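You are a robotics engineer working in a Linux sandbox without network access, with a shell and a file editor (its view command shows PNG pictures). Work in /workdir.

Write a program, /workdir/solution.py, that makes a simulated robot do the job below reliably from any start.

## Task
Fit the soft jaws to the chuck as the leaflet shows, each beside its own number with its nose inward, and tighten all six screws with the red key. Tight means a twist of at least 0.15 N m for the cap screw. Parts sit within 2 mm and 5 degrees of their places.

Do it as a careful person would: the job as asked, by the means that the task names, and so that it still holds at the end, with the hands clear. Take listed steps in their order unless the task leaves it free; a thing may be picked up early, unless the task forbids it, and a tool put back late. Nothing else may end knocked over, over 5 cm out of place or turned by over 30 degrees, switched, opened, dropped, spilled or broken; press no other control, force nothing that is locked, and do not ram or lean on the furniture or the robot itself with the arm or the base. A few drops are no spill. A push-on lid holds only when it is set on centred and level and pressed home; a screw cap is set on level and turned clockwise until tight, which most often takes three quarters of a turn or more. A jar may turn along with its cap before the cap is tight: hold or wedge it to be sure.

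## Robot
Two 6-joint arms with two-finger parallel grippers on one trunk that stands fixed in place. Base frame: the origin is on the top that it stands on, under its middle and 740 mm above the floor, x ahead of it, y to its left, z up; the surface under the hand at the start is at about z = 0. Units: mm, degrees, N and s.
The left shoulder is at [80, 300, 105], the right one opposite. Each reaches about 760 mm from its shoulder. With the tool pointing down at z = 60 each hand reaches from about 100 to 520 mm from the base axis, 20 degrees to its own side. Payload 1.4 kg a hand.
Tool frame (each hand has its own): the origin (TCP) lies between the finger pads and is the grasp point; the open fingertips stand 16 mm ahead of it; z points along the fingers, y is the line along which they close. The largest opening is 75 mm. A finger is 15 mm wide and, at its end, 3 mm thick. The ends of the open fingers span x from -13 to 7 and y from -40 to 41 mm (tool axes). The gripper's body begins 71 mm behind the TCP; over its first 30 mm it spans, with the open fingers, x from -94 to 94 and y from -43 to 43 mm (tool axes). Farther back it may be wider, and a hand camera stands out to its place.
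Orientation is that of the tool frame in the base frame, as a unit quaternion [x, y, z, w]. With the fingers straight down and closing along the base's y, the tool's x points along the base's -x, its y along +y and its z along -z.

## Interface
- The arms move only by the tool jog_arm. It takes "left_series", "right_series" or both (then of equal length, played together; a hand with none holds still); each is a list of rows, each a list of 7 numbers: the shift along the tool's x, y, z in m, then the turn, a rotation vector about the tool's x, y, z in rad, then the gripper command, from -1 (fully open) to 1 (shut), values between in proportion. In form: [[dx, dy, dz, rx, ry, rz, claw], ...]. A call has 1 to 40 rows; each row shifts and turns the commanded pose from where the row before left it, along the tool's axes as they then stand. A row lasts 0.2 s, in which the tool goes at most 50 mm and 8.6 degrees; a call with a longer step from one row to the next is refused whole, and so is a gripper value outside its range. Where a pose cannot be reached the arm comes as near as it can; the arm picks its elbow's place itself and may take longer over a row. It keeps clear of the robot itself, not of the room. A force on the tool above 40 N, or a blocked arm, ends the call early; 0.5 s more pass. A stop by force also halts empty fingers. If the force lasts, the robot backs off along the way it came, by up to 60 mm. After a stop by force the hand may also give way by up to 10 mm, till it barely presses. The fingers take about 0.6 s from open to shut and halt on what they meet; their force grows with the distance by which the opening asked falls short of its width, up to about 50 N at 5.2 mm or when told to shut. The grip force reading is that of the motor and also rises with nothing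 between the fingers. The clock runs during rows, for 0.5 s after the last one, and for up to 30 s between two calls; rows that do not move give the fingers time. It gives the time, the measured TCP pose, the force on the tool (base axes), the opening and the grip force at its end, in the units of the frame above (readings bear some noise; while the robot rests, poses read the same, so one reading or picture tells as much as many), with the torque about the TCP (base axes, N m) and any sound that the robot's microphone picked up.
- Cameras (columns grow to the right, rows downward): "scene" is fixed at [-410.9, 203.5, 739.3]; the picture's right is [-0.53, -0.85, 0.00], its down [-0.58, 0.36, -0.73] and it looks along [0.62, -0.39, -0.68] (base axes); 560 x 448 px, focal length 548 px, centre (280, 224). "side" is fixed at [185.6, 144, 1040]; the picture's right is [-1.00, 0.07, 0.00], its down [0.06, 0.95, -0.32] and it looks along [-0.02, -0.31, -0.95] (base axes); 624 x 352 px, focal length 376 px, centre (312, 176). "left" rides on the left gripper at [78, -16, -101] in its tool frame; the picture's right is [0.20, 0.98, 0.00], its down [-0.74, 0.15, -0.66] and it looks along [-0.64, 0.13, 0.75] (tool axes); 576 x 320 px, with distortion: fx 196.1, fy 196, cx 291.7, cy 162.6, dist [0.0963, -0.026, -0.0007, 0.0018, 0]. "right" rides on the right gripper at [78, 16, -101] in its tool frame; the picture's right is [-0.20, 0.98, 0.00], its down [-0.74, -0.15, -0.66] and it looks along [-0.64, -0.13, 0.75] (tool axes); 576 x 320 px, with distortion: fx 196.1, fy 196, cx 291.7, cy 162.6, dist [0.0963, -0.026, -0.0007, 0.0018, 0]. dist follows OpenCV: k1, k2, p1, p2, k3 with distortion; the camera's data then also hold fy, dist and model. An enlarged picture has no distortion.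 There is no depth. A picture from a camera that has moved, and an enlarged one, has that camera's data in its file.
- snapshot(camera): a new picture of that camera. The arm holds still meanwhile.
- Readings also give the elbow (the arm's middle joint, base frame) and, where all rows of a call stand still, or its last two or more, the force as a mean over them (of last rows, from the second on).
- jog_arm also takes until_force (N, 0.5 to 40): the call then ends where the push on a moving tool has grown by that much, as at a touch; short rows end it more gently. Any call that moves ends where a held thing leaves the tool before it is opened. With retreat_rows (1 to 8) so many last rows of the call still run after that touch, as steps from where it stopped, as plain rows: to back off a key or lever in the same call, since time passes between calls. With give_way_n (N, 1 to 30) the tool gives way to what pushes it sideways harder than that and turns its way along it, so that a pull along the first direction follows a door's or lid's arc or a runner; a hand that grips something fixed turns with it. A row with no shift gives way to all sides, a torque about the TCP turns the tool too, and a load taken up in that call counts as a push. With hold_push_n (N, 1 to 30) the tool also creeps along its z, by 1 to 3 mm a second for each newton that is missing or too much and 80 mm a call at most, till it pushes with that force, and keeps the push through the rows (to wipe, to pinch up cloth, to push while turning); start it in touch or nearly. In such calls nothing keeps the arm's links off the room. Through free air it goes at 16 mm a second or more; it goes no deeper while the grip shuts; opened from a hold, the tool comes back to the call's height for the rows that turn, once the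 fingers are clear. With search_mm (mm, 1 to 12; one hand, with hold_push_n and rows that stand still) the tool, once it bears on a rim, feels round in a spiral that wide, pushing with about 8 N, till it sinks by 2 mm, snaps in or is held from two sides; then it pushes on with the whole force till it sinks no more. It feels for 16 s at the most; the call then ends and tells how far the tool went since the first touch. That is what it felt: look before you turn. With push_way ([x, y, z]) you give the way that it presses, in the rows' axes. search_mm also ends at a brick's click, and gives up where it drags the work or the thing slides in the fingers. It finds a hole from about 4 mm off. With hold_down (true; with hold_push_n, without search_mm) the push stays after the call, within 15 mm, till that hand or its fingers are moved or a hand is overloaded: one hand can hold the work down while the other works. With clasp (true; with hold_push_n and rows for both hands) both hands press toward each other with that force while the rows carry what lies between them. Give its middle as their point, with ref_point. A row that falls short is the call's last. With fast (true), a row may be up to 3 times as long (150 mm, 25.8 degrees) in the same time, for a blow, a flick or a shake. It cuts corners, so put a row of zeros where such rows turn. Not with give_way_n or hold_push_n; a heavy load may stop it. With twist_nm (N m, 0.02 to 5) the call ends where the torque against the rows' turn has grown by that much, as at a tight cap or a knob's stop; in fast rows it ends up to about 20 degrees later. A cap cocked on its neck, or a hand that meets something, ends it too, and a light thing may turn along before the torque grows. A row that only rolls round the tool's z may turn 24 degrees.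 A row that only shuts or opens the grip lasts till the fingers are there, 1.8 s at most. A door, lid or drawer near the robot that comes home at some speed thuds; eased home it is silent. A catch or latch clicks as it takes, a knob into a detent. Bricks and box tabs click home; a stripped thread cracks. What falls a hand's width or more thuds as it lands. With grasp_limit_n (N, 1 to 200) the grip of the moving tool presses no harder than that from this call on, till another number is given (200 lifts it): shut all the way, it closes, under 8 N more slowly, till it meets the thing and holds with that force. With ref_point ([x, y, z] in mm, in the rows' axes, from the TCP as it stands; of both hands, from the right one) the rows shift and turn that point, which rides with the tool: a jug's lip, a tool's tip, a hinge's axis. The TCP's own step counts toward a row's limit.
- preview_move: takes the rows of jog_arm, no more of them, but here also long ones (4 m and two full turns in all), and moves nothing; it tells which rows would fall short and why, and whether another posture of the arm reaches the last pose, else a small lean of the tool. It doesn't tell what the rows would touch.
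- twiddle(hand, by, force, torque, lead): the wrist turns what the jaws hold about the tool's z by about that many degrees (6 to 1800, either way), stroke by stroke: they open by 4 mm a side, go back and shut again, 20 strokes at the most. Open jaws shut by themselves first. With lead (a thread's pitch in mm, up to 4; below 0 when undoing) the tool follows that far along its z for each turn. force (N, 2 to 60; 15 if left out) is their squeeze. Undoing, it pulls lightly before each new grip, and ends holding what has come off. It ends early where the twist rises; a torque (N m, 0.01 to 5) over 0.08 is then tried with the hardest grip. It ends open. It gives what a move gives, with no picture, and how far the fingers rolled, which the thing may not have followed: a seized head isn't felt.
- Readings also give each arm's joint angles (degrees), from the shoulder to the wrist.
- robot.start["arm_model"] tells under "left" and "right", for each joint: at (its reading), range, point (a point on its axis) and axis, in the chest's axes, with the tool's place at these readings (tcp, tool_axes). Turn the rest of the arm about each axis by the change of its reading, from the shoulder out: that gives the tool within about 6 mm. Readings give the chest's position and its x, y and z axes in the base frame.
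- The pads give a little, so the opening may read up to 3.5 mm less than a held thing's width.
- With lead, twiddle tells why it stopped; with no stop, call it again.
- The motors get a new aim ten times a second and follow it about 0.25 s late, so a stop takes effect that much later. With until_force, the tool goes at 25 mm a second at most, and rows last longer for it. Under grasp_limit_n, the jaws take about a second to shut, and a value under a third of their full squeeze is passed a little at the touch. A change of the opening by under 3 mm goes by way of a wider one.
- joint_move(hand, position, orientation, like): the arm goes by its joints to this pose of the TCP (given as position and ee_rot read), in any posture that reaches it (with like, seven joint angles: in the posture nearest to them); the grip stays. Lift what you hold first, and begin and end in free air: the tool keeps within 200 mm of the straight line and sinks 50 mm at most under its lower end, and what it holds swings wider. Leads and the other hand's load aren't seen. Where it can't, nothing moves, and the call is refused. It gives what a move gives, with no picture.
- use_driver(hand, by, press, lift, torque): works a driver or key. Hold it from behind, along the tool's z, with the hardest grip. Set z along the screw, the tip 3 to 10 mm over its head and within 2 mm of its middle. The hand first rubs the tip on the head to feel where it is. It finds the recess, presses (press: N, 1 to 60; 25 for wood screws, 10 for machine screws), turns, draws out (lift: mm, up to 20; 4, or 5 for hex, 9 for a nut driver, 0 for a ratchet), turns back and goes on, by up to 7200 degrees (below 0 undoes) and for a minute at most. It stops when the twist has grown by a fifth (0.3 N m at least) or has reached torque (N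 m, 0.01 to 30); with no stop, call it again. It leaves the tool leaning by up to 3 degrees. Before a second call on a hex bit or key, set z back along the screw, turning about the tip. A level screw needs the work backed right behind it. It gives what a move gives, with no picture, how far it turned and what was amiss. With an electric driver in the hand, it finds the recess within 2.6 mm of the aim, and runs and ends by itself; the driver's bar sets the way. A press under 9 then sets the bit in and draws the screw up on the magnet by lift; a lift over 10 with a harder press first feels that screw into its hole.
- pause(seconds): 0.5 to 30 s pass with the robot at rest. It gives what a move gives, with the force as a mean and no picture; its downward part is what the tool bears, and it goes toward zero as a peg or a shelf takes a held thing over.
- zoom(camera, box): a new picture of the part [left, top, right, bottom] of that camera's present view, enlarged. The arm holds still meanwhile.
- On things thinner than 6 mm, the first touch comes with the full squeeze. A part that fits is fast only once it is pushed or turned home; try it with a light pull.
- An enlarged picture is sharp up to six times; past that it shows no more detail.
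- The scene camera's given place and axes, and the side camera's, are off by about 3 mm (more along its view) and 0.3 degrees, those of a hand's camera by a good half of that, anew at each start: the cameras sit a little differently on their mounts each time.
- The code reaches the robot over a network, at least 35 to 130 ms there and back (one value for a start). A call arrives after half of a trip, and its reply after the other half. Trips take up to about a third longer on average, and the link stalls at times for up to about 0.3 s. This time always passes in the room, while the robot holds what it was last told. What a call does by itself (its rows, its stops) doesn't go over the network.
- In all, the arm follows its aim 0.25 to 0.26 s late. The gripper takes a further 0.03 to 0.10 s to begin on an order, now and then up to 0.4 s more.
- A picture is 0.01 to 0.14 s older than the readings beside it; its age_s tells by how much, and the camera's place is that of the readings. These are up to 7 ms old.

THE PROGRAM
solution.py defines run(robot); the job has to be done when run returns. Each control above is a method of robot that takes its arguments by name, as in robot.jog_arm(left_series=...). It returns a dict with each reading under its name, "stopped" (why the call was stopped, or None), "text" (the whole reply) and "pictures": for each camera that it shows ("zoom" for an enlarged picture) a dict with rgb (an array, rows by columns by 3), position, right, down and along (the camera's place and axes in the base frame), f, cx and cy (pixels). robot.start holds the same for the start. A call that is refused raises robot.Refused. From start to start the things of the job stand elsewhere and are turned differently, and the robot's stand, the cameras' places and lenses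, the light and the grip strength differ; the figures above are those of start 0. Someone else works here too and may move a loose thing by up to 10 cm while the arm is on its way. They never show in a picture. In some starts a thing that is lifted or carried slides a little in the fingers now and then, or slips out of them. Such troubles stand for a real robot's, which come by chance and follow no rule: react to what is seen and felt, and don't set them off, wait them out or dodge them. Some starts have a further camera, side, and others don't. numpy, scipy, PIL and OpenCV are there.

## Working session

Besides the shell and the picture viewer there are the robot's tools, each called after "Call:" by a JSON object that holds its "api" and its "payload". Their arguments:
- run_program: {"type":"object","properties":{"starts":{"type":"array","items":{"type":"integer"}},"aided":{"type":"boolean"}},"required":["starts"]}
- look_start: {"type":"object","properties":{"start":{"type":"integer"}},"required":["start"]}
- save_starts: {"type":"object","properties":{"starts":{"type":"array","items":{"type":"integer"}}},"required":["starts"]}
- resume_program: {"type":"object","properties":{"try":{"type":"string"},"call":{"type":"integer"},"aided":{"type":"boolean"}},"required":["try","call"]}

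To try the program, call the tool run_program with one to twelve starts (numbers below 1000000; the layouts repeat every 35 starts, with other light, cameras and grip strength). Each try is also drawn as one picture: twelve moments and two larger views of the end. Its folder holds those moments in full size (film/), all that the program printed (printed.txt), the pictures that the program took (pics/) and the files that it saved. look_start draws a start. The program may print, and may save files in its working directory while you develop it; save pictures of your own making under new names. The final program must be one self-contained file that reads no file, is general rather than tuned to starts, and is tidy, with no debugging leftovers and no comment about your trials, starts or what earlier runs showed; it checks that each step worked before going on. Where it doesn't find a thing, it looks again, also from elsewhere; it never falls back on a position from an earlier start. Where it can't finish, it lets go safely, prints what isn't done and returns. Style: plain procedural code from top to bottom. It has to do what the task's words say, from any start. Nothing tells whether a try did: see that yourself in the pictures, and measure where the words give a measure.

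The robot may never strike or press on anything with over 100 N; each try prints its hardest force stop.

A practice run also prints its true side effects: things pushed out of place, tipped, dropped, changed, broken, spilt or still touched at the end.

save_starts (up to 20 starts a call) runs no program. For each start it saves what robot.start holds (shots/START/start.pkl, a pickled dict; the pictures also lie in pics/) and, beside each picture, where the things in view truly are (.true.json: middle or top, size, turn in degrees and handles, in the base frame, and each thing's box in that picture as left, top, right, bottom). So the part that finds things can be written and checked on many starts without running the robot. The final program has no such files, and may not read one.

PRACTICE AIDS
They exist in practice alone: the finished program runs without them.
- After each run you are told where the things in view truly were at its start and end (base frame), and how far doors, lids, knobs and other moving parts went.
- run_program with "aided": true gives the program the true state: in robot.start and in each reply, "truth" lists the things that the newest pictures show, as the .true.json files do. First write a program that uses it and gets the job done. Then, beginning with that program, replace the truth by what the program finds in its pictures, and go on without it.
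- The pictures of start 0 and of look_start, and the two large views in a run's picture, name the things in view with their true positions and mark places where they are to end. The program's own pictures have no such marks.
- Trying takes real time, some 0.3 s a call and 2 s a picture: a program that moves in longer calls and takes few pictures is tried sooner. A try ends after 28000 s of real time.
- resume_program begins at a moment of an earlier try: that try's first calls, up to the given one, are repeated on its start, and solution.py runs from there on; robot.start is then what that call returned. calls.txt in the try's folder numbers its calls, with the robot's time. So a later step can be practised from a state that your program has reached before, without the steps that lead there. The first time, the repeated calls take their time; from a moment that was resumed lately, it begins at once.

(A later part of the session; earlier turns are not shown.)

```bash
cd /workdir; cat dev/m3.py dev/m4.py
```

```text
from m2 import *

# ---------------------------------------------------------------- the things of the job
# Each thing has an outline for the cameras and solids (frame, half sides, corner radius) for the planner.

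CHUCK_TOP, SEAT, HOLE = 55.5, 6.5, 13.
SCREW, SHANK, KEY = 35., 27., 110.
PLATE, BLOCK = 6., 20.
BLOCK_HOLES = np.c_[tuple(grid((-45, 0, 45), (-25, 25), (BLOCK,)))]
RED, TAN = HUES[0], (.8, .2, -1)


def solid(middle, half, radius=0., R=np.eye(3)):
    return frame(middle, R), np.array(half, float), radius


def post(radius, low, high):
    return solid((0, 0, (low + high) / 2), (radius, radius, (high - low) / 2), radius)


def rod(a, b, radius):
    way = unit(b - a)
    side = unit(np.cross(way, [.3, .9, .1]))
    return solid((a + b) / 2, (radius, radius, np.linalg.norm(b - a) / 2 + radius / 2), radius, np.c_[side, np.cross(way, side), way])


def make_chuck(pose):
    rows, solids = [], [post(82.5, -CHUCK_TOP, 0), solid((0, 0, PLATE / 2 - CHUCK_TOP), (95, 95, PLATE / 2))]
    for k in range(3):
        rows += [patch(polar(62, 30 + 120 * k), (10, 0, 0), (0, 9, 0), HUES[k]), ring(polar(58, 78 + 120 * k), 7.5, DARK),
                 ring((0, 0, -.8), 82.5, ANY, 14, 120 * k + 14, 120 * k + 106)]
        rows += [ring(polar(r, 120 * k, 8), 3.45, DARK, 10) for r in (42, 68)]
        solids.append(solid(polar(55, 120 * k, 4), (28, 13, 4), 0, spin(2, 120 * k * DEG)))
    return Bag(kind="chuck", pose=pose, outline=np.vstack(rows), solids=solids)


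def seat_of(chuck, k):
    return chuck.pose @ flat(*polar(55, 120 * k, SEAT), 120 * k + 180)


def make_jaw(k, pose):
    """Its origin lies under the middle between the holes; x points to the nose."""
    rows = [ring((x, 0, 30), 8, ANY, 16) for x in (-HOLE, HOLE)]
    rows += [patch((0, 0, 30), (4.8, 0, 0), (0, 9.9, 0), HUES[k]), patch((3.4, 0, 30), (29.6, 0, 0), (0, 13.1, 0), ANY, 8, (1, 2, 3)),
             patch((-26.1, 0, 17.3), (0, -12, 0), (0, 0, 11.8), HUES[k]), segment((43, -5, 24.5), (43, 5, 24.5), (1, 0, 0), ANY, 3, UP)]
    for s in (-1, 1):
        rows += [patch((0, s * 13.1, 16.5), (-s * 9, 0, 0), (0, 0, 8.9), HUES[k], 5),
                 segment((-26, s * 13.1, .6), (25, s * 13.1, .6), -UP, ANY, 6, (0, s, 0)),
                 segment((-26.1, s * 13.1, 4), (-26.1, s * 13.1, 30), (-1, 0, 0), ANY, 5, (0, s, 0)),
                 segment((33, s * 13.1, 24.5), (43, s * 5, 24.5), (.6, s * .8, 0), ANY, 4, UP),
                 segment((33, s * 13.1, 4), (43, s * 5, 4), -UP, ANY, 4, (.6, s * .8, 0))]
    return Bag(kind="jaw", number=k, pose=pose, placed=False, outline=np.vstack(rows), solids=[solid((3.5, 0, 15), (29.5, 13, 15)), solid((34, 0, 14.5), (9, 9, 10.5), 5)])


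def screw_outline(sunk, eye):
    """A screw with its tip at the origin, of which the lowest part may be out of sight."""
    if sunk > SHANK:
        return drum(eye, 6.42, sunk, SCREW, DARK, 5, (0, 1), .15)
    shank = drum(eye, 3.93, sunk, SHANK, DARK, 14, (sunk == 0, 0), .45)
    head = drum(eye, 6.42, SHANK, SCREW, DARK, 5, (1, 1), .15)
    return np.vstack([unless_overlapped(shank, eye, in_drum(7, SHANK - .5, SCREW)), unless_overlapped(head, eye, in_drum(4.5, 0, SHANK - 1))])


def make_screw(pose, sunk=0.):
    return Bag(kind="screw", pose=pose, sunk=sunk, placed=False, tries=0, berth=-4 * (pose[2, 2] < .5),
               outline=partial(screw_outline, sunk), solids=[post(4, 0, SHANK), post(6.5, SHANK, SCREW)])


def hex_shaft(eye, low, high):
    """The two silhouette lines of the key's shaft."""
    angles = 30 + 60 * np.arange(6)
    side = np.sign((polar(1, angles + 30) * (eye - polar(3, angles + 30))).sum(1))
    return np.vstack([segment(polar(3.45, a, low), polar(3.45, a, high), polar(1, a), ANY, 24) for a in angles[side != np.roll(side, 1)]])


def key_outline(sunk, eye):
    """The key with its tip at the origin and its handle along x. In the hand, the fingers hide a part of the handle."""
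    middle, half = np.array([0, 0, KEY - 10]), np.array([39.8, 8.9, 10])

    def in_handle(P):
        return (np.abs(P - middle) < half).all(-1)
    handle = unless_overlapped(rounded_box(eye, middle, half, 6, RED, (14, 6, 6)), eye, in_drum(7.5, 79, 90))
    shown = (sunk > 0) | (handle[:, 0] < -22) | (handle[:, 2] > KEY - 8) & (handle[:, 1] * np.sign(eye[1]) < 3)
    return np.vstack([handle[shown], unless_overlapped(drum(eye, 7, 79, 90, RED, 5, (1, 0), .3), eye, in_handle),
                      unless_overlapped(hex_shaft(eye, max(sunk, 5), 79), eye, lambda P: in_handle(P) | in_drum(7.5, 79, 92)(P))])


def make_key(pose, sunk=0.):
    return Bag(kind="key", pose=pose, outline=partial(key_outline, sunk), solids=[post(3.5, 0, 80), post(7, 80, 92), solid((0, 0, KEY - 10), (40, 9, 10))])


def make_holder(key):
    return Bag(kind="holder", pose=key.pose @ frame(-10 * UP), solids=[solid((0, 0, 22), (24, 24, 23))])


def make_block(pose):
    """The wooden block with six holes for screws."""
    rows = [patch((0, 0, BLOCK), (68.5, 0, 0), (0, 49.5, 0), TAN, 12)] + [ring(hole, 4.2, DARK, 8) for hole in BLOCK_HOLES]
    return Bag(kind="block", pose=pose, outline=np.vstack(rows), solids=[solid((0, 0, BLOCK / 2), (70, 50, BLOCK / 2))])


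def make_leaflet(pose, berth):
    """A folded card that stands like a roof; its ridge runs along x."""
    return Bag(kind="leaflet", pose=pose, berth=berth, solids=[solid((0, s * 38, 130), (218, 10, 143), 0, spin(0, s * 20 * DEG)) for s in (-1, 1)])


def make_wall(chuck, leaflet):
    """The chuck's plate lies square on the bench, whose wall is behind the leaflet."""
    yaw = yaw_of(leaflet.pose) + wrap(yaw_of(chuck.pose) - yaw_of(leaflet.pose), 90)
    return Bag(kind="wall", pose=flat(*chuck.pose[:2, 3], 0, yaw), solids=[solid((0, 540, 400), (1200, 100, 400))])


def corners(thing, pose=None):
    """Points whose hull holds the thing."""
    points = []
    for T, half, radius in thing.solids:
        a, z = grid(np.arange(22.5, 360, 45) * DEG, (-half[2], half[2]))
        out = np.c_[np.cos(a), np.sin(a)]
        points.append(apply(T, np.c_[np.sign(out) * (half[:2] - radius) + 1.08 * radius * out, z]))
    return apply(thing.pose if pose is None else pose, np.vstack(points))


def middle_of(thing):
    points = corners(thing, np.eye(4))
    return apply(thing.pose, (points.min(0) + points.max(0)) / 2)


def cover_thing(picture, thing, margin=2.):
    for part in thing.solids:
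        cover(picture, corners(Bag(pose=thing.pose, solids=[part])), margin * picture.f / 150)


def view(arm, points, pad=8, hide=()):
    """An enlarged picture of these points, with the hand, its load and the given things masked."""
    picture = prepare(look(arm, points, pad), arm.mount)
    for thing in hide:
        cover_thing(picture, thing)
    return picture


def outline_points(thing):
    return apply(thing.pose, thing.outline[:, :3]) if thing.kind == "chuck" else corners(thing)


# ---------------------------------------------------------------- calibration
# The joints read a few degrees off. Sightings of one fixed thing from many sides tell by how much.

def note_sighting(arm, picture, found):
    seen = inverse(picture.pose) @ found.pose
    tool = inverse(arm.mount @ seen)
    lever = np.block([[tool[:3, :3], np.cross(tool[:3, 3], tool[:3, :3].T).T], [np.zeros((3, 3)), tool[:3, :3]]])
    scatter = 2 * np.linalg.inv(found.information) + lever @ np.diag([.4 ** 2] * 3 + [(.15 * DEG) ** 2] * 3) @ lever.T
    arm.samples.append((picture.q, seen, np.linalg.inv(np.linalg.cholesky(scatter))))


def calibrate(arm, thing, height):
    q, seen, whiten = (np.array(a) for a in zip(*arm.samples))
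    x, y = thing.pose[:2, 3]
    guess = flat(x, y, height, yaw_of(thing.pose))
    spread = np.array([.3, 1, 1.5, 3, 3, 3, .01, .3, .3, .7, .7, .01, 2, 2, 2, .3, .3, .3, 50, 50, 5, 20])

    def misses(v, lenience):
        arm.bias, arm.sag = v[:6] * DEG, v[6:12] * DEG
        arm.mount = arm.stated_mount @ nudge(np.r_[v[12:15], v[15:18] * DEG])
        thing.pose, arm.lift = guess @ flat(v[18], v[19], 0, v[21]), v[20]
        D = inverse(true_pose(arm, q) @ arm.mount @ seen) @ thing.pose
        e = np.einsum("nij,nj->ni", whiten, np.c_[D[:, :3, 3], turn_of(D[:, :3, :3])])
        size = np.linalg.norm(e, axis=1, keepdims=True)
        return np.r_[(e / np.sqrt(1 + lenience * size ** 2)).ravel(), v / spread]
    v = np.zeros(len(spread))
    for lenience in (0, 1 / 36):
        v = least_squares(misses, v, x_scale=spread, max_nfev=20, args=(lenience,)).x
    misses(v, lenience)
from m3 import *

# ---------------------------------------------------------------- keeping clear


def hand_beads(arm, gap):
    """Balls (x, y, z, radius) that fill the hand, in the tool's frame."""
    beads = []
    for z, back in ((15.5, -6), (11, -12), (6, -18), (0, -25), (-8, -35), (-17, -47), (-27, -60), (-38, -92)):
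        r = 1.5 + (15.5 - z) * .16
        beads += [(x, s * (gap / 2 + r), z, r) for s in (-1, 1) for x in np.linspace(back + r, 6.5 - r, 3 + (back < -20) + (back < -50))]
    wide = max(43, gap / 2 + 24) - 15
    beads += [(x, y, -61, 17) for x, y in zip(*grid(np.linspace(-82, -7, 4), np.linspace(-wide, wide, 4)))]
    beads += [(-44, 0, z, 36) for z in (-100, -135, -170)]
    eye = arm.stated_mount[:3, 3]
    return np.array(beads + [(*(eye + [7, 0, -4]), 24), (45, eye[1], -112, 16), (12, eye[1] / 2, -112, 18)])


def thing_beads(thing, pose):
    beads = []
    for T, half, _ in thing.solids:
        axis, r = np.argmax(half), np.sort(half)[1]
        along = np.linspace(r - half[axis], half[axis] - r, int(half[axis] / max(r, 5)) + 2)
        beads.append(np.c_[apply(pose @ T, along[:, None] * np.eye(3)[axis]), np.full(len(along), r)])
    return np.vstack(beads)


def distance(points, things):
    """From each point to the nearest of these things, up to 100 mm."""
    flat_points = points.reshape(-1, 3)
    nearest = np.full(len(flat_points), 100.)
    for thing in things:
        hull = corners(thing)
        near = np.nonzero(((flat_points > hull.min(0) - 100) & (flat_points < hull.max(0) + 100)).all(1))[0]
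        for T, half, radius in thing.solids:
            p = np.abs(apply(inverse(thing.pose @ T), flat_points[near])) - half
            a, b = p[:, 0] + radius, p[:, 1] + radius
            side = np.hypot(np.maximum(a, 0), np.maximum(b, 0)) + np.minimum(np.maximum(a, b), 0) - radius
            d = np.hypot(np.maximum(side, 0), np.maximum(p[:, 2], 0)) + np.minimum(np.maximum(side, p[:, 2]), 0)
            nearest[near] = np.minimum(nearest[near], d - getattr(thing, "berth", 0))
    return nearest.reshape(points.shape[:-1])


def arm_beads(arm, q):
    """Balls along the links behind the hand, in the room."""
    T, shoulder, elbow, hinge, wrist, _ = forward(arm, q + arm.bias, True)
    places = [wrist, hinge] + [hinge + (elbow - hinge) * k / 4 for k in range(1, 5)] + [(elbow + shoulder) / 2]
    return np.stack(places, -2), np.array([42, 45, 40, 40, 40, 48, 45])


def arm_as_thing(arm):
    T, shoulder, elbow, hinge, wrist, _ = forward(arm, arm.q + arm.bias, True)
    hand = (T @ frame((0, 0, -90)), np.array([100., 65, 108]), 0.)
    return Bag(kind="arm", pose=np.eye(4), berth=32, solids=[rod(np.r_[arm.base, 0], shoulder, 62), rod(shoulder, elbow, 45), rod(elbow, hinge, 45), rod(hinge, wrist, 45), hand])


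def make_mast():
    """The post that leans back between the arms, with the room that the robot keeps round it."""
    foot, lean = np.array([8., 0, 60]), np.array([-188., 0, 420])
    return Bag(kind="mast", pose=np.eye(4), berth=5, solids=[solid((-6, 0, 30), (57, 57, 30), 57), rod(foot, foot + lean, 28), rod(foot + .55 * lean, foot + lean, 70)])


def clearance(arm, q, gap=None, skip=(), load=True, floor=0.):
    """Room in mm between the arm at each of these joint readings and everything known."""
    q = np.atleast_2d(q)
    beads = hand_beads(arm, arm.gap if gap is None else gap)
    if arm.held and load:
        beads = np.vstack([beads, thing_beads(arm.held, arm.grip)])
    links, radii = arm_beads(arm, q)
    points = np.concatenate([apply(true_pose(arm, q), beads[:, :3]), links], 1)
    things = [t for t in arm.things if t is not arm.held and not any(t is s for s in skip)] + [arm_as_thing(arm.other)]
    own = np.hypot(np.linalg.norm(points[..., :2] - arm.base, axis=-1), np.maximum(points[..., 2] - 85, 0)) - 92
    own[:, len(beads):] = 200
    free = (np.minimum(np.minimum(distance(points, things), points[..., 2] - floor), own) - np.r_[beads[:, 3], radii]).min(1)
    return np.min([free] + [span(q, blocked) - 4 for blocked in arm.blocked], 0)


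def rate(arm, poses, gap=None, skip=(), load=True, floor=0.):
    """For each pose, the degrees to the joints' limits and the room around the arm (-99: out of reach)."""
    q = joints_for(arm, poses)
    spare = np.where(np.linalg.norm((true_pose(arm, q) - poses)[:, :3, 3], axis=1) < 1, room(q), -99)
    free = np.full(len(q), -99.)
    if (spare > 0).any():
        free[spare > 0] = clearance(arm, q[spare > 0], gap, skip, load, floor)
    return spare, free


def span(a, b):
    return np.abs((a - b) * [2.5, 2.5, 2, 1.2, 1, .8]).max(-1) / DEG


def way_is_free(arm, a, b, margin, ends):
    """Near its ends a way need not be roomier than they are."""
    n = int(span(a, b) / 4) + 2
    s = np.linspace(0, 1, n + 1)[1:-1]
    need = np.minimum(margin, np.minimum(ends[0] - 2 + .2 * s * span(a, b), ends[1] - 2 + .2 * (1 - s) * span(a, b)))
    return (clearance(arm, a + s[:, None] * (b - a), floor=arm.floor) >= need).all()


def route(arm, goal, margin=22):
    """Joint aims that lead from here to the goal without touching anything."""
    ends = np.array([arm.q, goal])
    free = clearance(arm, ends, floor=arm.floor)
    if way_is_free(arm, arm.q, goal, margin, free):
        return [goal]
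    rng, T = arm.dice, true_pose(arm, ends)
    raised = np.concatenate([frame(rng.normal(0, 12, (40, 3)) + rng.uniform(15, 130, (40, 1)) * UP) @ t for t in T])
    mixed = ends[0] + rng.uniform(-.1, 1.1, (220, 1)) * (ends[1] - ends[0]) + rng.normal(0, [15, 20, 20, 25, 15, 20], (220, 6)) * DEG
    nodes = np.clip(np.vstack([joints_for(arm, raised), mixed - [0, 15 * DEG, 0, 0, 0, 0]]), LOW + DEG, HIGH - DEG)
    nodes = nodes[clearance(arm, nodes, floor=arm.floor) > margin + 3]
    nodes = nodes[np.argsort(span(nodes, ends[0]) + span(nodes, ends[1]))][:110]
    outward, inward = [], []
    for node in nodes:
        leaves, arrives = (way_is_free(arm, ends[k], node, margin, (free[k], 99)) for k in (0, 1))
        if leaves and arrives:
            return [node, goal]
        for a, b in [(node, b) for b in inward[:6] if leaves] + [(a, node) for a in outward[:6] if arrives]:
            if way_is_free(arm, a, b, margin, (99, 99)):
                return [a, b, goal]
        outward, inward = outward + [node] * int(leaves), inward + [node] * int(arrives)
    if margin > 8:
        return route(arm, goal, margin / 2)
    raise Trouble("no free way for the " + arm.hand + " arm")


# ---------------------------------------------------------------- moving


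def eased(start, aims, pace):
    """The way through these aims in steps of about pace degrees that begin and end gently."""
    path = np.array([start] + list(aims))
    along = np.r_[0, np.cumsum(span(path[1:], path[:-1]) + 1e-6)]
    n = int(along[-1] / pace) + 3
    steps = np.minimum(np.minimum(np.arange(1, n + 1), np.arange(n, 0, -1)) / 2.5, 1)
    at = np.union1d(np.cumsum(steps) / steps.sum() * along[-1] * (1 - 1e-9), along[1:-1])
    return np.stack([np.interp(at, along, path[:, j]) for j in range(6)], 1)


def heed(arm, share):
    """In free air the readings show how far the arm's aim has crept from where it is thought to be."""
    arm.aim = arm.aim + share * (arm.q + arm.way * SLACK - arm.aim)


def travel(arm, T):
    goal = np.clip(joints_for(arm, T), LOW, HIGH)
    for _ in range(4):
        if not play(arm, eased(arm.aim, route(arm, goal), 9 if arm.held else 12)) and span(arm.q, goal) < 10:
            return heed(arm, .7)
        dbg("travel short", (arm.q - goal) / DEG)
        arm.aim = arm.q.copy()
    raise Trouble("the " + arm.hand + " arm is blocked")


def line(arm, A, B, step):
    """Joint readings along the straight way from A to B, about step mm or degrees apart."""
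    v = between(A, B)
    n = int(np.ceil(max(np.linalg.norm(v[:3]), np.linalg.norm(v[3:]) / DEG, 1e-3) / step))
    return joints_for(arm, np.array([A @ nudge(v * k / n) for k in range(1, n + 1)]))


def levers(arm, q, point):
    """How a point of the tool moves (mm) and turns (rad) per radian of each joint."""
    T, moved = true_pose(arm, q), true_pose(arm, q + 1e-5 * np.eye(6))
    return np.c_[apply(moved, np.array([point], float))[:, 0] - apply(T, point), turn_of(moved[:, :3, :3] @ T[:3, :3].T)].T / 1e-5


def pressing(arm, q, point):
    """The change of aim, a millimetre deep, that pushes this point of the tool straight down."""
    rise = levers(arm, q, point)[2]
    return -rise * GIVE / (rise ** 2 @ GIVE)


def with_lead(arm, path):
    """Aims that run ahead of the path by as much as the joints' friction holds them back."""
    aims, way, last = [], arm.way, arm.aim - arm.way * SLACK
    for q in path:
        way, last = np.clip(way + (q - last) / (.5 * SLACK), -1, 1), q
        aims.append(np.clip(q + way * SLACK, LOW - DEG, HIGH + DEG))
    return aims, way


def aimed_pose(arm):
    return true_pose(arm, arm.aim - arm.way * SLACK)


def follow(arm, path, **options):
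    aims, way = with_lead(arm, path)
    stop = play(arm, aims, **options)
    arm.way = 0 * way if stop else way
    return stop


def glide(arm, T, step=8.):
    if follow(arm, line(arm, aimed_pose(arm), T, step)):
        raise Trouble("the " + arm.hand + " hand is held up")


def withdraw(arm):
    """Raise the hand out of the reach of what lies on the table."""
    T = true_pose(arm)
    path = line(arm, T, shifted(T, np.clip(130 - T[2, 3], 0, 50) * UP), 8)
    if room(path[0]) > -1:
        follow(arm, path[room(path) > -1])


def settle(arm, T, point=(0, 0, 0), within=.8, tries=5):
    """Shake the joints free of their friction until this point of the tool rests where T puts it."""
    goal = joints_for(arm, T)
    for k in range(tries):
        play(arm, [goal + a * SLACK for a in (1.8, -1.6, 1.3, -1.1, .9, -.7, 0)])
        arm.way = np.zeros(6)
        miss = apply(true_pose(arm), point) - apply(T, point)
        if np.linalg.norm(miss * [1, 1, .4]) < within:
            break
        heed(arm, .7 if k == 0 else .4)
    return miss


def set_gap(arm, gap, **options):
    arm.claw = float(np.clip(1 - gap / 37.5, -1, 1))
    return play(arm, [arm.aim] * 2, **options)
```

```bash
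cd /workdir; cat dev/m6.py dev/m8.py dev/m10.py
```

```text
from m5 import *

# ---------------------------------------------------------------- holding things


def rate_stack(arm, poses, heights, gap, skip, floor=0.):
    """The least joint room and clearance over these heights above the poses."""
    ratings = np.array([rate(arm, shifted(poses, h * UP), gap, skip, False, floor) for h in heights])
    return ratings[:, 0].min(0), ratings[:, 1].min(0)


def merit(spare, free, enough=(12, 10)):
    return np.where((spare > 1.5) & (free > 1), np.minimum(spare / enough[0], 1) + np.minimum(free / enough[1], 1), -9)


def held_pose(arm):
    return true_pose(arm) @ arm.grip


def check_grip(arm, reach, spread):
    """Measure how the thing lies in the hand."""
    thing = arm.held
    thing.pose = held_pose(arm)
    picture = prepare(look(arm, corners(thing), 8), None if thing.kind == "key" else arm.mount)
    found = locate(picture, thing, [thing.pose], reach, spread, False)
    dbg("in hand", round(found.share, 2), found.count, between(thing.pose, found.pose) / D6, "gap", arm.gap)
    if found.share > .55:
        arm.grip = inverse(true_pose(arm)) @ found.pose
    return found.share > .55


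def check_load(arm):
    """Look at the jaw or screw in the hand; if it isn't where it was, it has slid between the fingers."""
    if arm.held.kind == "jaw":
        return check_grip(arm, 5, (3, 3, 3, 3, 5, 3)) or check_grip(arm, 22, (10, 3, 10, 3, 20, 3))
    return check_grip(arm, 4, (.7, .5, .7, 1, 1.5, 1)) or check_grip(arm, 10, (4, .5, 4, 1, 15, 1))


def close_on(arm, thing, pose, widths):
    """Shut the fingers on a thing that stands at this pose; their opening tells whether they have it."""
    before = arm.gap
    set_gap(arm, 0)
    dbg("grasp", thing.kind, arm.gap, arm.reading[arm.hand + "_grip_force"])
    if not widths[0] < arm.gap < widths[1]:
        set_gap(arm, before)
        glide(arm, shifted(aimed_pose(arm) @ frame((0, 0, -30)), 15 * UP))
        lose(arm, thing, "wasn't caught")
    arm.held, arm.grip, thing.width = thing, inverse(true_pose(arm)) @ pose, min(arm.gap, widths[0] + 3)


def let_go(arm, gap):
    arm.held.pose = held_pose(arm)
    arm.held = None
    set_gap(arm, gap)


def tip_of(arm):
    return held_pose(arm)[:3, 3]


def held_yaw(arm, near):
    return near + wrap(yaw_of(held_pose(arm)) - near)


def station(place, yaw, push=0., lean=(0, 0, 0)):
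    """A pose for the held thing, with the millimetres by which to push on it there. lean: where its top leans to, in degrees."""
    return frame(place, turn(np.cross(UP, lean) * DEG) @ spin(2, yaw * DEG)), push


def steer(arm, stations, **options):
    """Bring the held thing through these stations; where the wrist can't bend far enough, it leans a little."""
    poses, pushes = (np.array(a) for a in zip(*stations))
    for _ in range(4):
        path = joints_for(arm, poses @ inverse(arm.grip))
        excess = np.clip(path[:, 3] - HIGH[3] + .1 * DEG * pushes, 0, 3 * DEG)
        poses[:, :3, :3] = spin(2, path[:, 0]) @ spin(1, -.8 * excess) @ spin(2, -path[:, 0]) @ poses[:, :3, :3]
    if room(path).min() < -2.5:
        raise Trouble("the " + arm.held.kind + " can't be brought there")
    return follow(arm, [q + push * pressing(arm, q, arm.grip[:3, 3]) if push else q for q, push in zip(path, pushes)], **options)


def swing(place, start, end, pace, push=0.):
    return [station(place, yaw, push) for yaw in np.linspace(start, end, int(np.ceil(abs(end - start) / pace + .01)) + 1)[1:]]


def straight(arm, level, yaw, step=4.):
    """Stations straight up or down from where the tip is."""
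    tip = tip_of(arm)
    return [station([*tip[:2], z], yaw) for z in np.linspace(tip[2], level, int(abs(level - tip[2]) / step) + 2)[1:]]


def goes_on_down(arm, level, yaw):
    """Whether a tip that is pushed on a hole's mouth at this level has found the way in."""
    tip = tip_of(arm)
    if tip[2] < level - 2.8:
        steer(arm, [station([*tip[:2], level - z], yaw, 6) for z in (2, 4, 6, 7)])
        dbg("   deeper", tip_of(arm)[2] - level)
    return tip_of(arm)[2] < level - 8


def set_down(arm, pose):
    """Stand the held thing on the table."""
    foot, yaw = pose[:3, 3], yaw_of(pose)
    travel(arm, shifted(pose, 35 * UP) @ inverse(arm.grip))
    check_load(arm)
    steer(arm, [station(foot + z * UP, yaw, push) for z, push in ((30, 0), (24, 0), (18, 0), (13, 0), (9, 0), (6, 0), (3, 0), (1, 1), (0, 3), (-1, 5), (-2, 6))])
    dbg("set down", tip_of(arm) - foot)
    steer(arm, [station(tip_of(arm), yaw)])
    let_go(arm, arm.gap + 20)
    glide(arm, shifted(aimed_pose(arm), 45 * UP))
from m7 import *

# ---------------------------------------------------------------- the jaws


def jaw_grips():
    """Poses of a jaw in the tool's frame: held by its sides, nose out or in, the hand tilted or not."""
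    yaw, tilt = grid((0, 180), (0, 8, -8, 16, -16, 24, 32, 40))
    return inverse(frame((4, 0, 24), facing(yaw, tilt))), np.abs(tilt) / 100


def rate_jaw_grips(arm, jaw, poses, grips):
    """The merit of each grip at each of these poses of the jaw."""
    tools = (poses[:, None] @ inverse(grips)).reshape(-1, 4, 4)
    return merit(*rate_stack(arm, tools, (0, 45), 46, [jaw])).reshape(len(poses), -1)


def find_jaws(right, chuck):
    """Look for the missing jaws where one was last seen, then round the chuck, with either hand."""
    if len(of_kind(right, "jaw")) == 3 or "jaw" in right.hints and survey(right, right.hints.pop("jaw"), 200, spot_jaws, 3):
        return
    if not survey(right, chuck.pose[:3, 3], 480, spot_jaws, 9):
        park(right)
        try:
            survey(right.other, np.r_[right.other.base, 0] / 3 + [50, 0, 0], 330, spot_jaws, 7)
        finally:
            park(right.other)


def take_jaw(arm, jaw, grip):
    travel(arm, shifted(jaw.pose @ inverse(grip), 50 * UP))
    set_gap(arm, 46)
    picture = view(arm, box_about(middle_of(jaw), 50, -15, 15), 4)
    found = locate(picture, jaw, [jaw.pose @ flat(0, 0, 0, yaw) for yaw in (-10, 0, 10)], 25, (20, 20, 8, 3, 3, 8))
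    dbg("jaw hover", round(found.share, 2), found.count, between(jaw.pose, found.pose) / D6)
    if found.share < .62 or found.count < 45:
        lose(arm, jaw, "isn't where it was seen")
    jaw.pose = flat(*apply(found.pose, 24 * UP) - 24 * UP, yaw_of(found.pose))
    T = jaw.pose @ inverse(grip)
    if merit(*rate_stack(arm, T[None], (0, 20), 40, [jaw]))[0] < 0:
        raise Trouble("the jaw can't be gripped that way")
    glide(arm, shifted(T, 28 * UP))
    heed(arm, .6)
    glide(arm, shifted(T, 8 * UP), 6)
    glide(arm, T, 3)
    close_on(arm, jaw, jaw.pose, (22, 29))
    jaw.stood = flat(*tip_of(arm), yaw_of(jaw.pose))
    glide(arm, shifted(T, 45 * UP))
    check_load(arm)
    slid = between(inverse(grip), inverse(arm.grip))
    if np.linalg.norm(slid[:3]) > 9 or np.linalg.norm(slid[3:]) > 12 * DEG:
        set_down(arm, jaw.stood)
        raise Trouble("a jaw slid in the fingers")


def shift_jaw(arm, right, jaw, seat):
    """Move a jaw to a place from which the right hand can take it to its seat, or at least take it."""
    grips, awkward = jaw_grips()
    here, there = rate_jaw_grips(arm, jaw, jaw.pose[None], grips)[0] - awkward, rate_jaw_grips(right, jaw, seat[None], grips)[0]
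    if here.max() < 0:
        raise Trouble("a jaw is out of reach")
    x, y = grid(range(120, 341, 44), range(-160, 161, 40))
    spots, others = np.c_[x, y, 0 * x], [t for t in arm.things if t is not jaw]
    spots = spots[distance(spots + 15 * UP, others) > 62]
    best = (0., None, None)
    for spot in spots[np.argsort(np.linalg.norm(spots - (jaw.pose[:3, 3] + (200, -20, 0)) / 2, axis=1))][:14]:
        poses = frame(spot, spin(2, np.arange(0, 360, 20) * DEG))
        put = np.minimum(rate_jaw_grips(arm, jaw, poses, grips[here > 0]), here[here > 0])
        again = rate_jaw_grips(right, jaw, poses, grips)
        merits = np.minimum(put.max(1), again.max(1)) + np.maximum(np.minimum(again, there).max(1), 0)
        k = np.argmax(merits)
        if merits[k] > best[0]:
            best = merits[k], poses[k], grips[here > 0][np.argmax(put[k])]
        if best[0] > 3:
            break
    dbg("shift", arm.hand, best[0], None if best[1] is None else (best[1][:3, 3], yaw_of(best[1])))
    if best[1] is None:
        raise Trouble("there is no place to turn a jaw round")
    take_jaw(arm, jaw, best[2])
    set_down(arm, best[1])


def seat_jaw(arm, chuck):
    """Lower the held jaw on to its tongue, and see that it sits."""
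    jaw = arm.held
    travel(arm, shifted(seat_of(chuck, jaw.number), 25 * UP) @ inverse(arm.grip))
    check_load(arm)
    jaw.pose = held_pose(arm)
    picture, found = sight(arm, chuck, 5, of_kind(arm, "jaw"))
    dbg("chuck", round(found.share, 2), found.count, between(chuck.pose, found.pose) / D6)
    seat = seat_of(found if found.share > .6 and found.count > 50 else chuck, jaw.number)
    place, yaw = seat[:3, 3], yaw_of(seat)
    steer(arm, [station(place + z * UP, yaw) for z in (20, 14, 9)])
    settle(arm, flat(*place + 8 * UP, yaw) @ inverse(arm.grip), arm.grip[:3, 3])
    steer(arm, [station(place + z * UP, yaw, push) for z, push in ((6, 0), (4, 0), (2, 0), (0, 1), (0, 4), (0, 7), (0, 7))])
    dbg("   down", between(seat, held_pose(arm)) / D6)
    for k in range(4):
        phase = 30 * np.arange(12 * k + 1, 12 * k + 13)
        steer(arm, [station(place + polar((1.5 + k) * np.sin(a * DEG), yaw + a / 2.6), yaw + (1 + k) * np.sin(1.5 * a * DEG), 8) for a in phase])
        dbg("   rubbed", between(seat, held_pose(arm)) / D6)
        if tip_of(arm)[2] < place[2] + 1.2:
            break
    steer(arm, [station(tip_of(arm), yaw, 1)])
    let_go(arm, 42)
    glide(arm, shifted(aimed_pose(arm), 35 * UP))
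    on_jaw, on_chuck = sight(arm, jaw, 5)[1], sight(arm, chuck, 5, of_kind(arm, "jaw"))[1]
    miss = between(seat_of(on_chuck, jaw.number), on_jaw.pose) / [1, 1, 1, DEG, DEG, DEG]
    dbg("seated", round(on_jaw.share, 2), round(on_chuck.share, 2), miss)
    if on_jaw.share < .55:
        lose(arm, jaw, "isn't seen on its seat")
    if (np.abs(miss) > (2, 1.5, 2, 3, 3, 3)).any():
        jaw.pose = on_jaw.pose
        raise Trouble("a jaw doesn't sit")
    jaw.pose, jaw.placed = seat_of(chuck, jaw.number), True


def fit_a_jaw(right, chuck):
    """Bring one jaw a step nearer to its seat."""
    if not right.held:
        find_jaws(right, chuck)
        grips, awkward = jaw_grips()
        loose = [jaw for jaw in of_kind(right, "jaw") if not jaw.placed]
        if not loose:
            raise Trouble("a jaw isn't found")
        merits = np.array([rate_jaw_grips(right, jaw, np.array([jaw.pose, seat_of(chuck, jaw.number)]), grips) - awkward for jaw in loose])
        both, pick = merits.min(1), merits[:, 0].max(1)
        dbg("jaw merits", [j.number for j in loose], both.max(1), pick)
        jaw = loose[np.argmax(np.maximum(both.max(1), pick - 5))]
        if pick.max() < 0:
            return fetch_jaw(right.other, jaw, seat_of(chuck, jaw.number))
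        if both.max() < 0:
            return shift_jaw(right, right, jaw, seat_of(chuck, jaw.number))
        take_jaw(right, jaw, grips[np.argmax(both[np.argmax(both.max(1))])])
    seat_jaw(right, chuck)


def fetch_jaw(left, jaw, seat):
    """The left hand brings over a jaw that the right one can't take."""
    park(left.other)
    if len(left.samples) < 3:
        survey(left, jaw.pose[:3, 3], 90, lambda *_: True, 1)
        picture, found = sight(left, jaw, 45)
        dbg("left sight", found.share, found.count, between(jaw.pose, found.pose) / D6)
        if found.share > .55:
            note_sighting(left, picture, found)
            calibrate(left, jaw, 0)
        calibrate_on(left, jaw, 0, (20, 0, 95), 6)
    try:
        shift_jaw(left, left.other, jaw, seat)
    finally:
        if left.held:
            set_down(left, jaw.stood)
        park(left)
from m9 import *

# ---------------------------------------------------------------- the job


def tighten_a_screw(arm, job, hole):
    """If this screw has given trouble twice, see first that it is there."""
    hole.tries += 1
    if arm.held and (hole.tries % 3 == 0 or has_crept(arm, 9)):
        put_key(arm)
    if hole.tries % 3 == 0:
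        check_hole(arm, hole)
    if not arm.held:
        if not of_kind(arm, "key") and not survey(arm, arm.hints.get("key", job.chuck.pose[:3, 3]), 450, spot_key, 10):
            raise Trouble("the key isn't found")
        take_key(arm, of_kind(arm, "key")[0])
    tighten(arm, hole)


def look_round(arm, job):
    job.chuck = find_chuck(arm)
    park(arm.other)
    survey(arm, job.chuck.pose[:3, 3], 520, spot_tools, 12)
    find_screws(arm, job.chuck)
    find_jaws(arm, job.chuck)
    arm.floor = arm.other.floor = 60.


def next_step(arm, job):
    """Do what is due next. Returns False when nothing is left."""
    seated = [jaw for jaw in of_kind(arm, "jaw") if jaw.placed]
    if len(seated) == 3 and not job.holes:
        job.holes = list_holes(arm, seated)
    empty, slack = [h for h in job.holes if not h.screw], [h for h in job.holes if not h.tight]
    if not job.chuck:
        look_round(arm, job)
    elif len(seated) < 3:
        fit_a_jaw(arm, job.chuck)
    elif empty:
        set_a_screw(arm, job.chuck, empty[::-1] if job.failures % 4 > 1 else empty)
    elif slack:
        tighten_a_screw(arm, job, min(slack, key=lambda hole: hole.tries))
    elif arm.held:
        put_key(arm)
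    else:
        return False
    return True


def attempt(arm, job):
    """Take the next step; after a mishap, bring the hand up. Returns False when there is no going on."""
    try:
        going, job.failures = next_step(arm, job), 0
    except (Trouble, arm.robot.Refused) as trouble:
        print("Trying again:", trouble)
        dbg("TROUBLE", trouble)
        job.failures += 1
        going = job.failures < 12
        if not arm.held:
            withdraw(arm)
    return going


def begin(robot):
    right, left = make_arm(robot, "right"), make_arm(robot, "left")
    right.other, left.other = left, right
    right.things = left.things = [make_mast()]
    right.hints = left.hints = {}
    return right, Bag(chuck=None, holes=[], failures=0)


def finish(arm, job):
    """Put down what the hand still holds, and take the arm away."""
    for _ in range(3):
        try:
            if arm.held:
                {"key": put_key, "screw": lay_screw, "jaw": lambda _: set_down(arm, arm.held.stood)}[arm.held.kind](arm)
            return park(arm) if job.chuck else None
        except (Trouble, arm.robot.Refused) as trouble:
            print("Trying again:", trouble)


def report(arm, job):
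    jaws = sum(jaw.placed for jaw in of_kind(arm, "jaw"))
    screws, tight = sum(bool(hole.screw) for hole in job.holes), sum(hole.tight for hole in job.holes)
    if tight == 6 and of_kind(arm, "key") and not arm.held:
        print("Done: three jaws are fitted, six screws are tight and the key is back in its holder.")
    elif tight == 6:
        print("Not done: the key isn't back in its holder.")
    else:
        print("Not done: %d jaws aren't fitted, %d screws aren't in and %d aren't tight." % (3 - jaws, 6 - screws, 6 - tight))


def run(robot):
    arm, job = begin(robot)
    for _ in range(90):
        if not attempt(arm, job):
            break
    finish(arm, job)
    report(arm, job)
```

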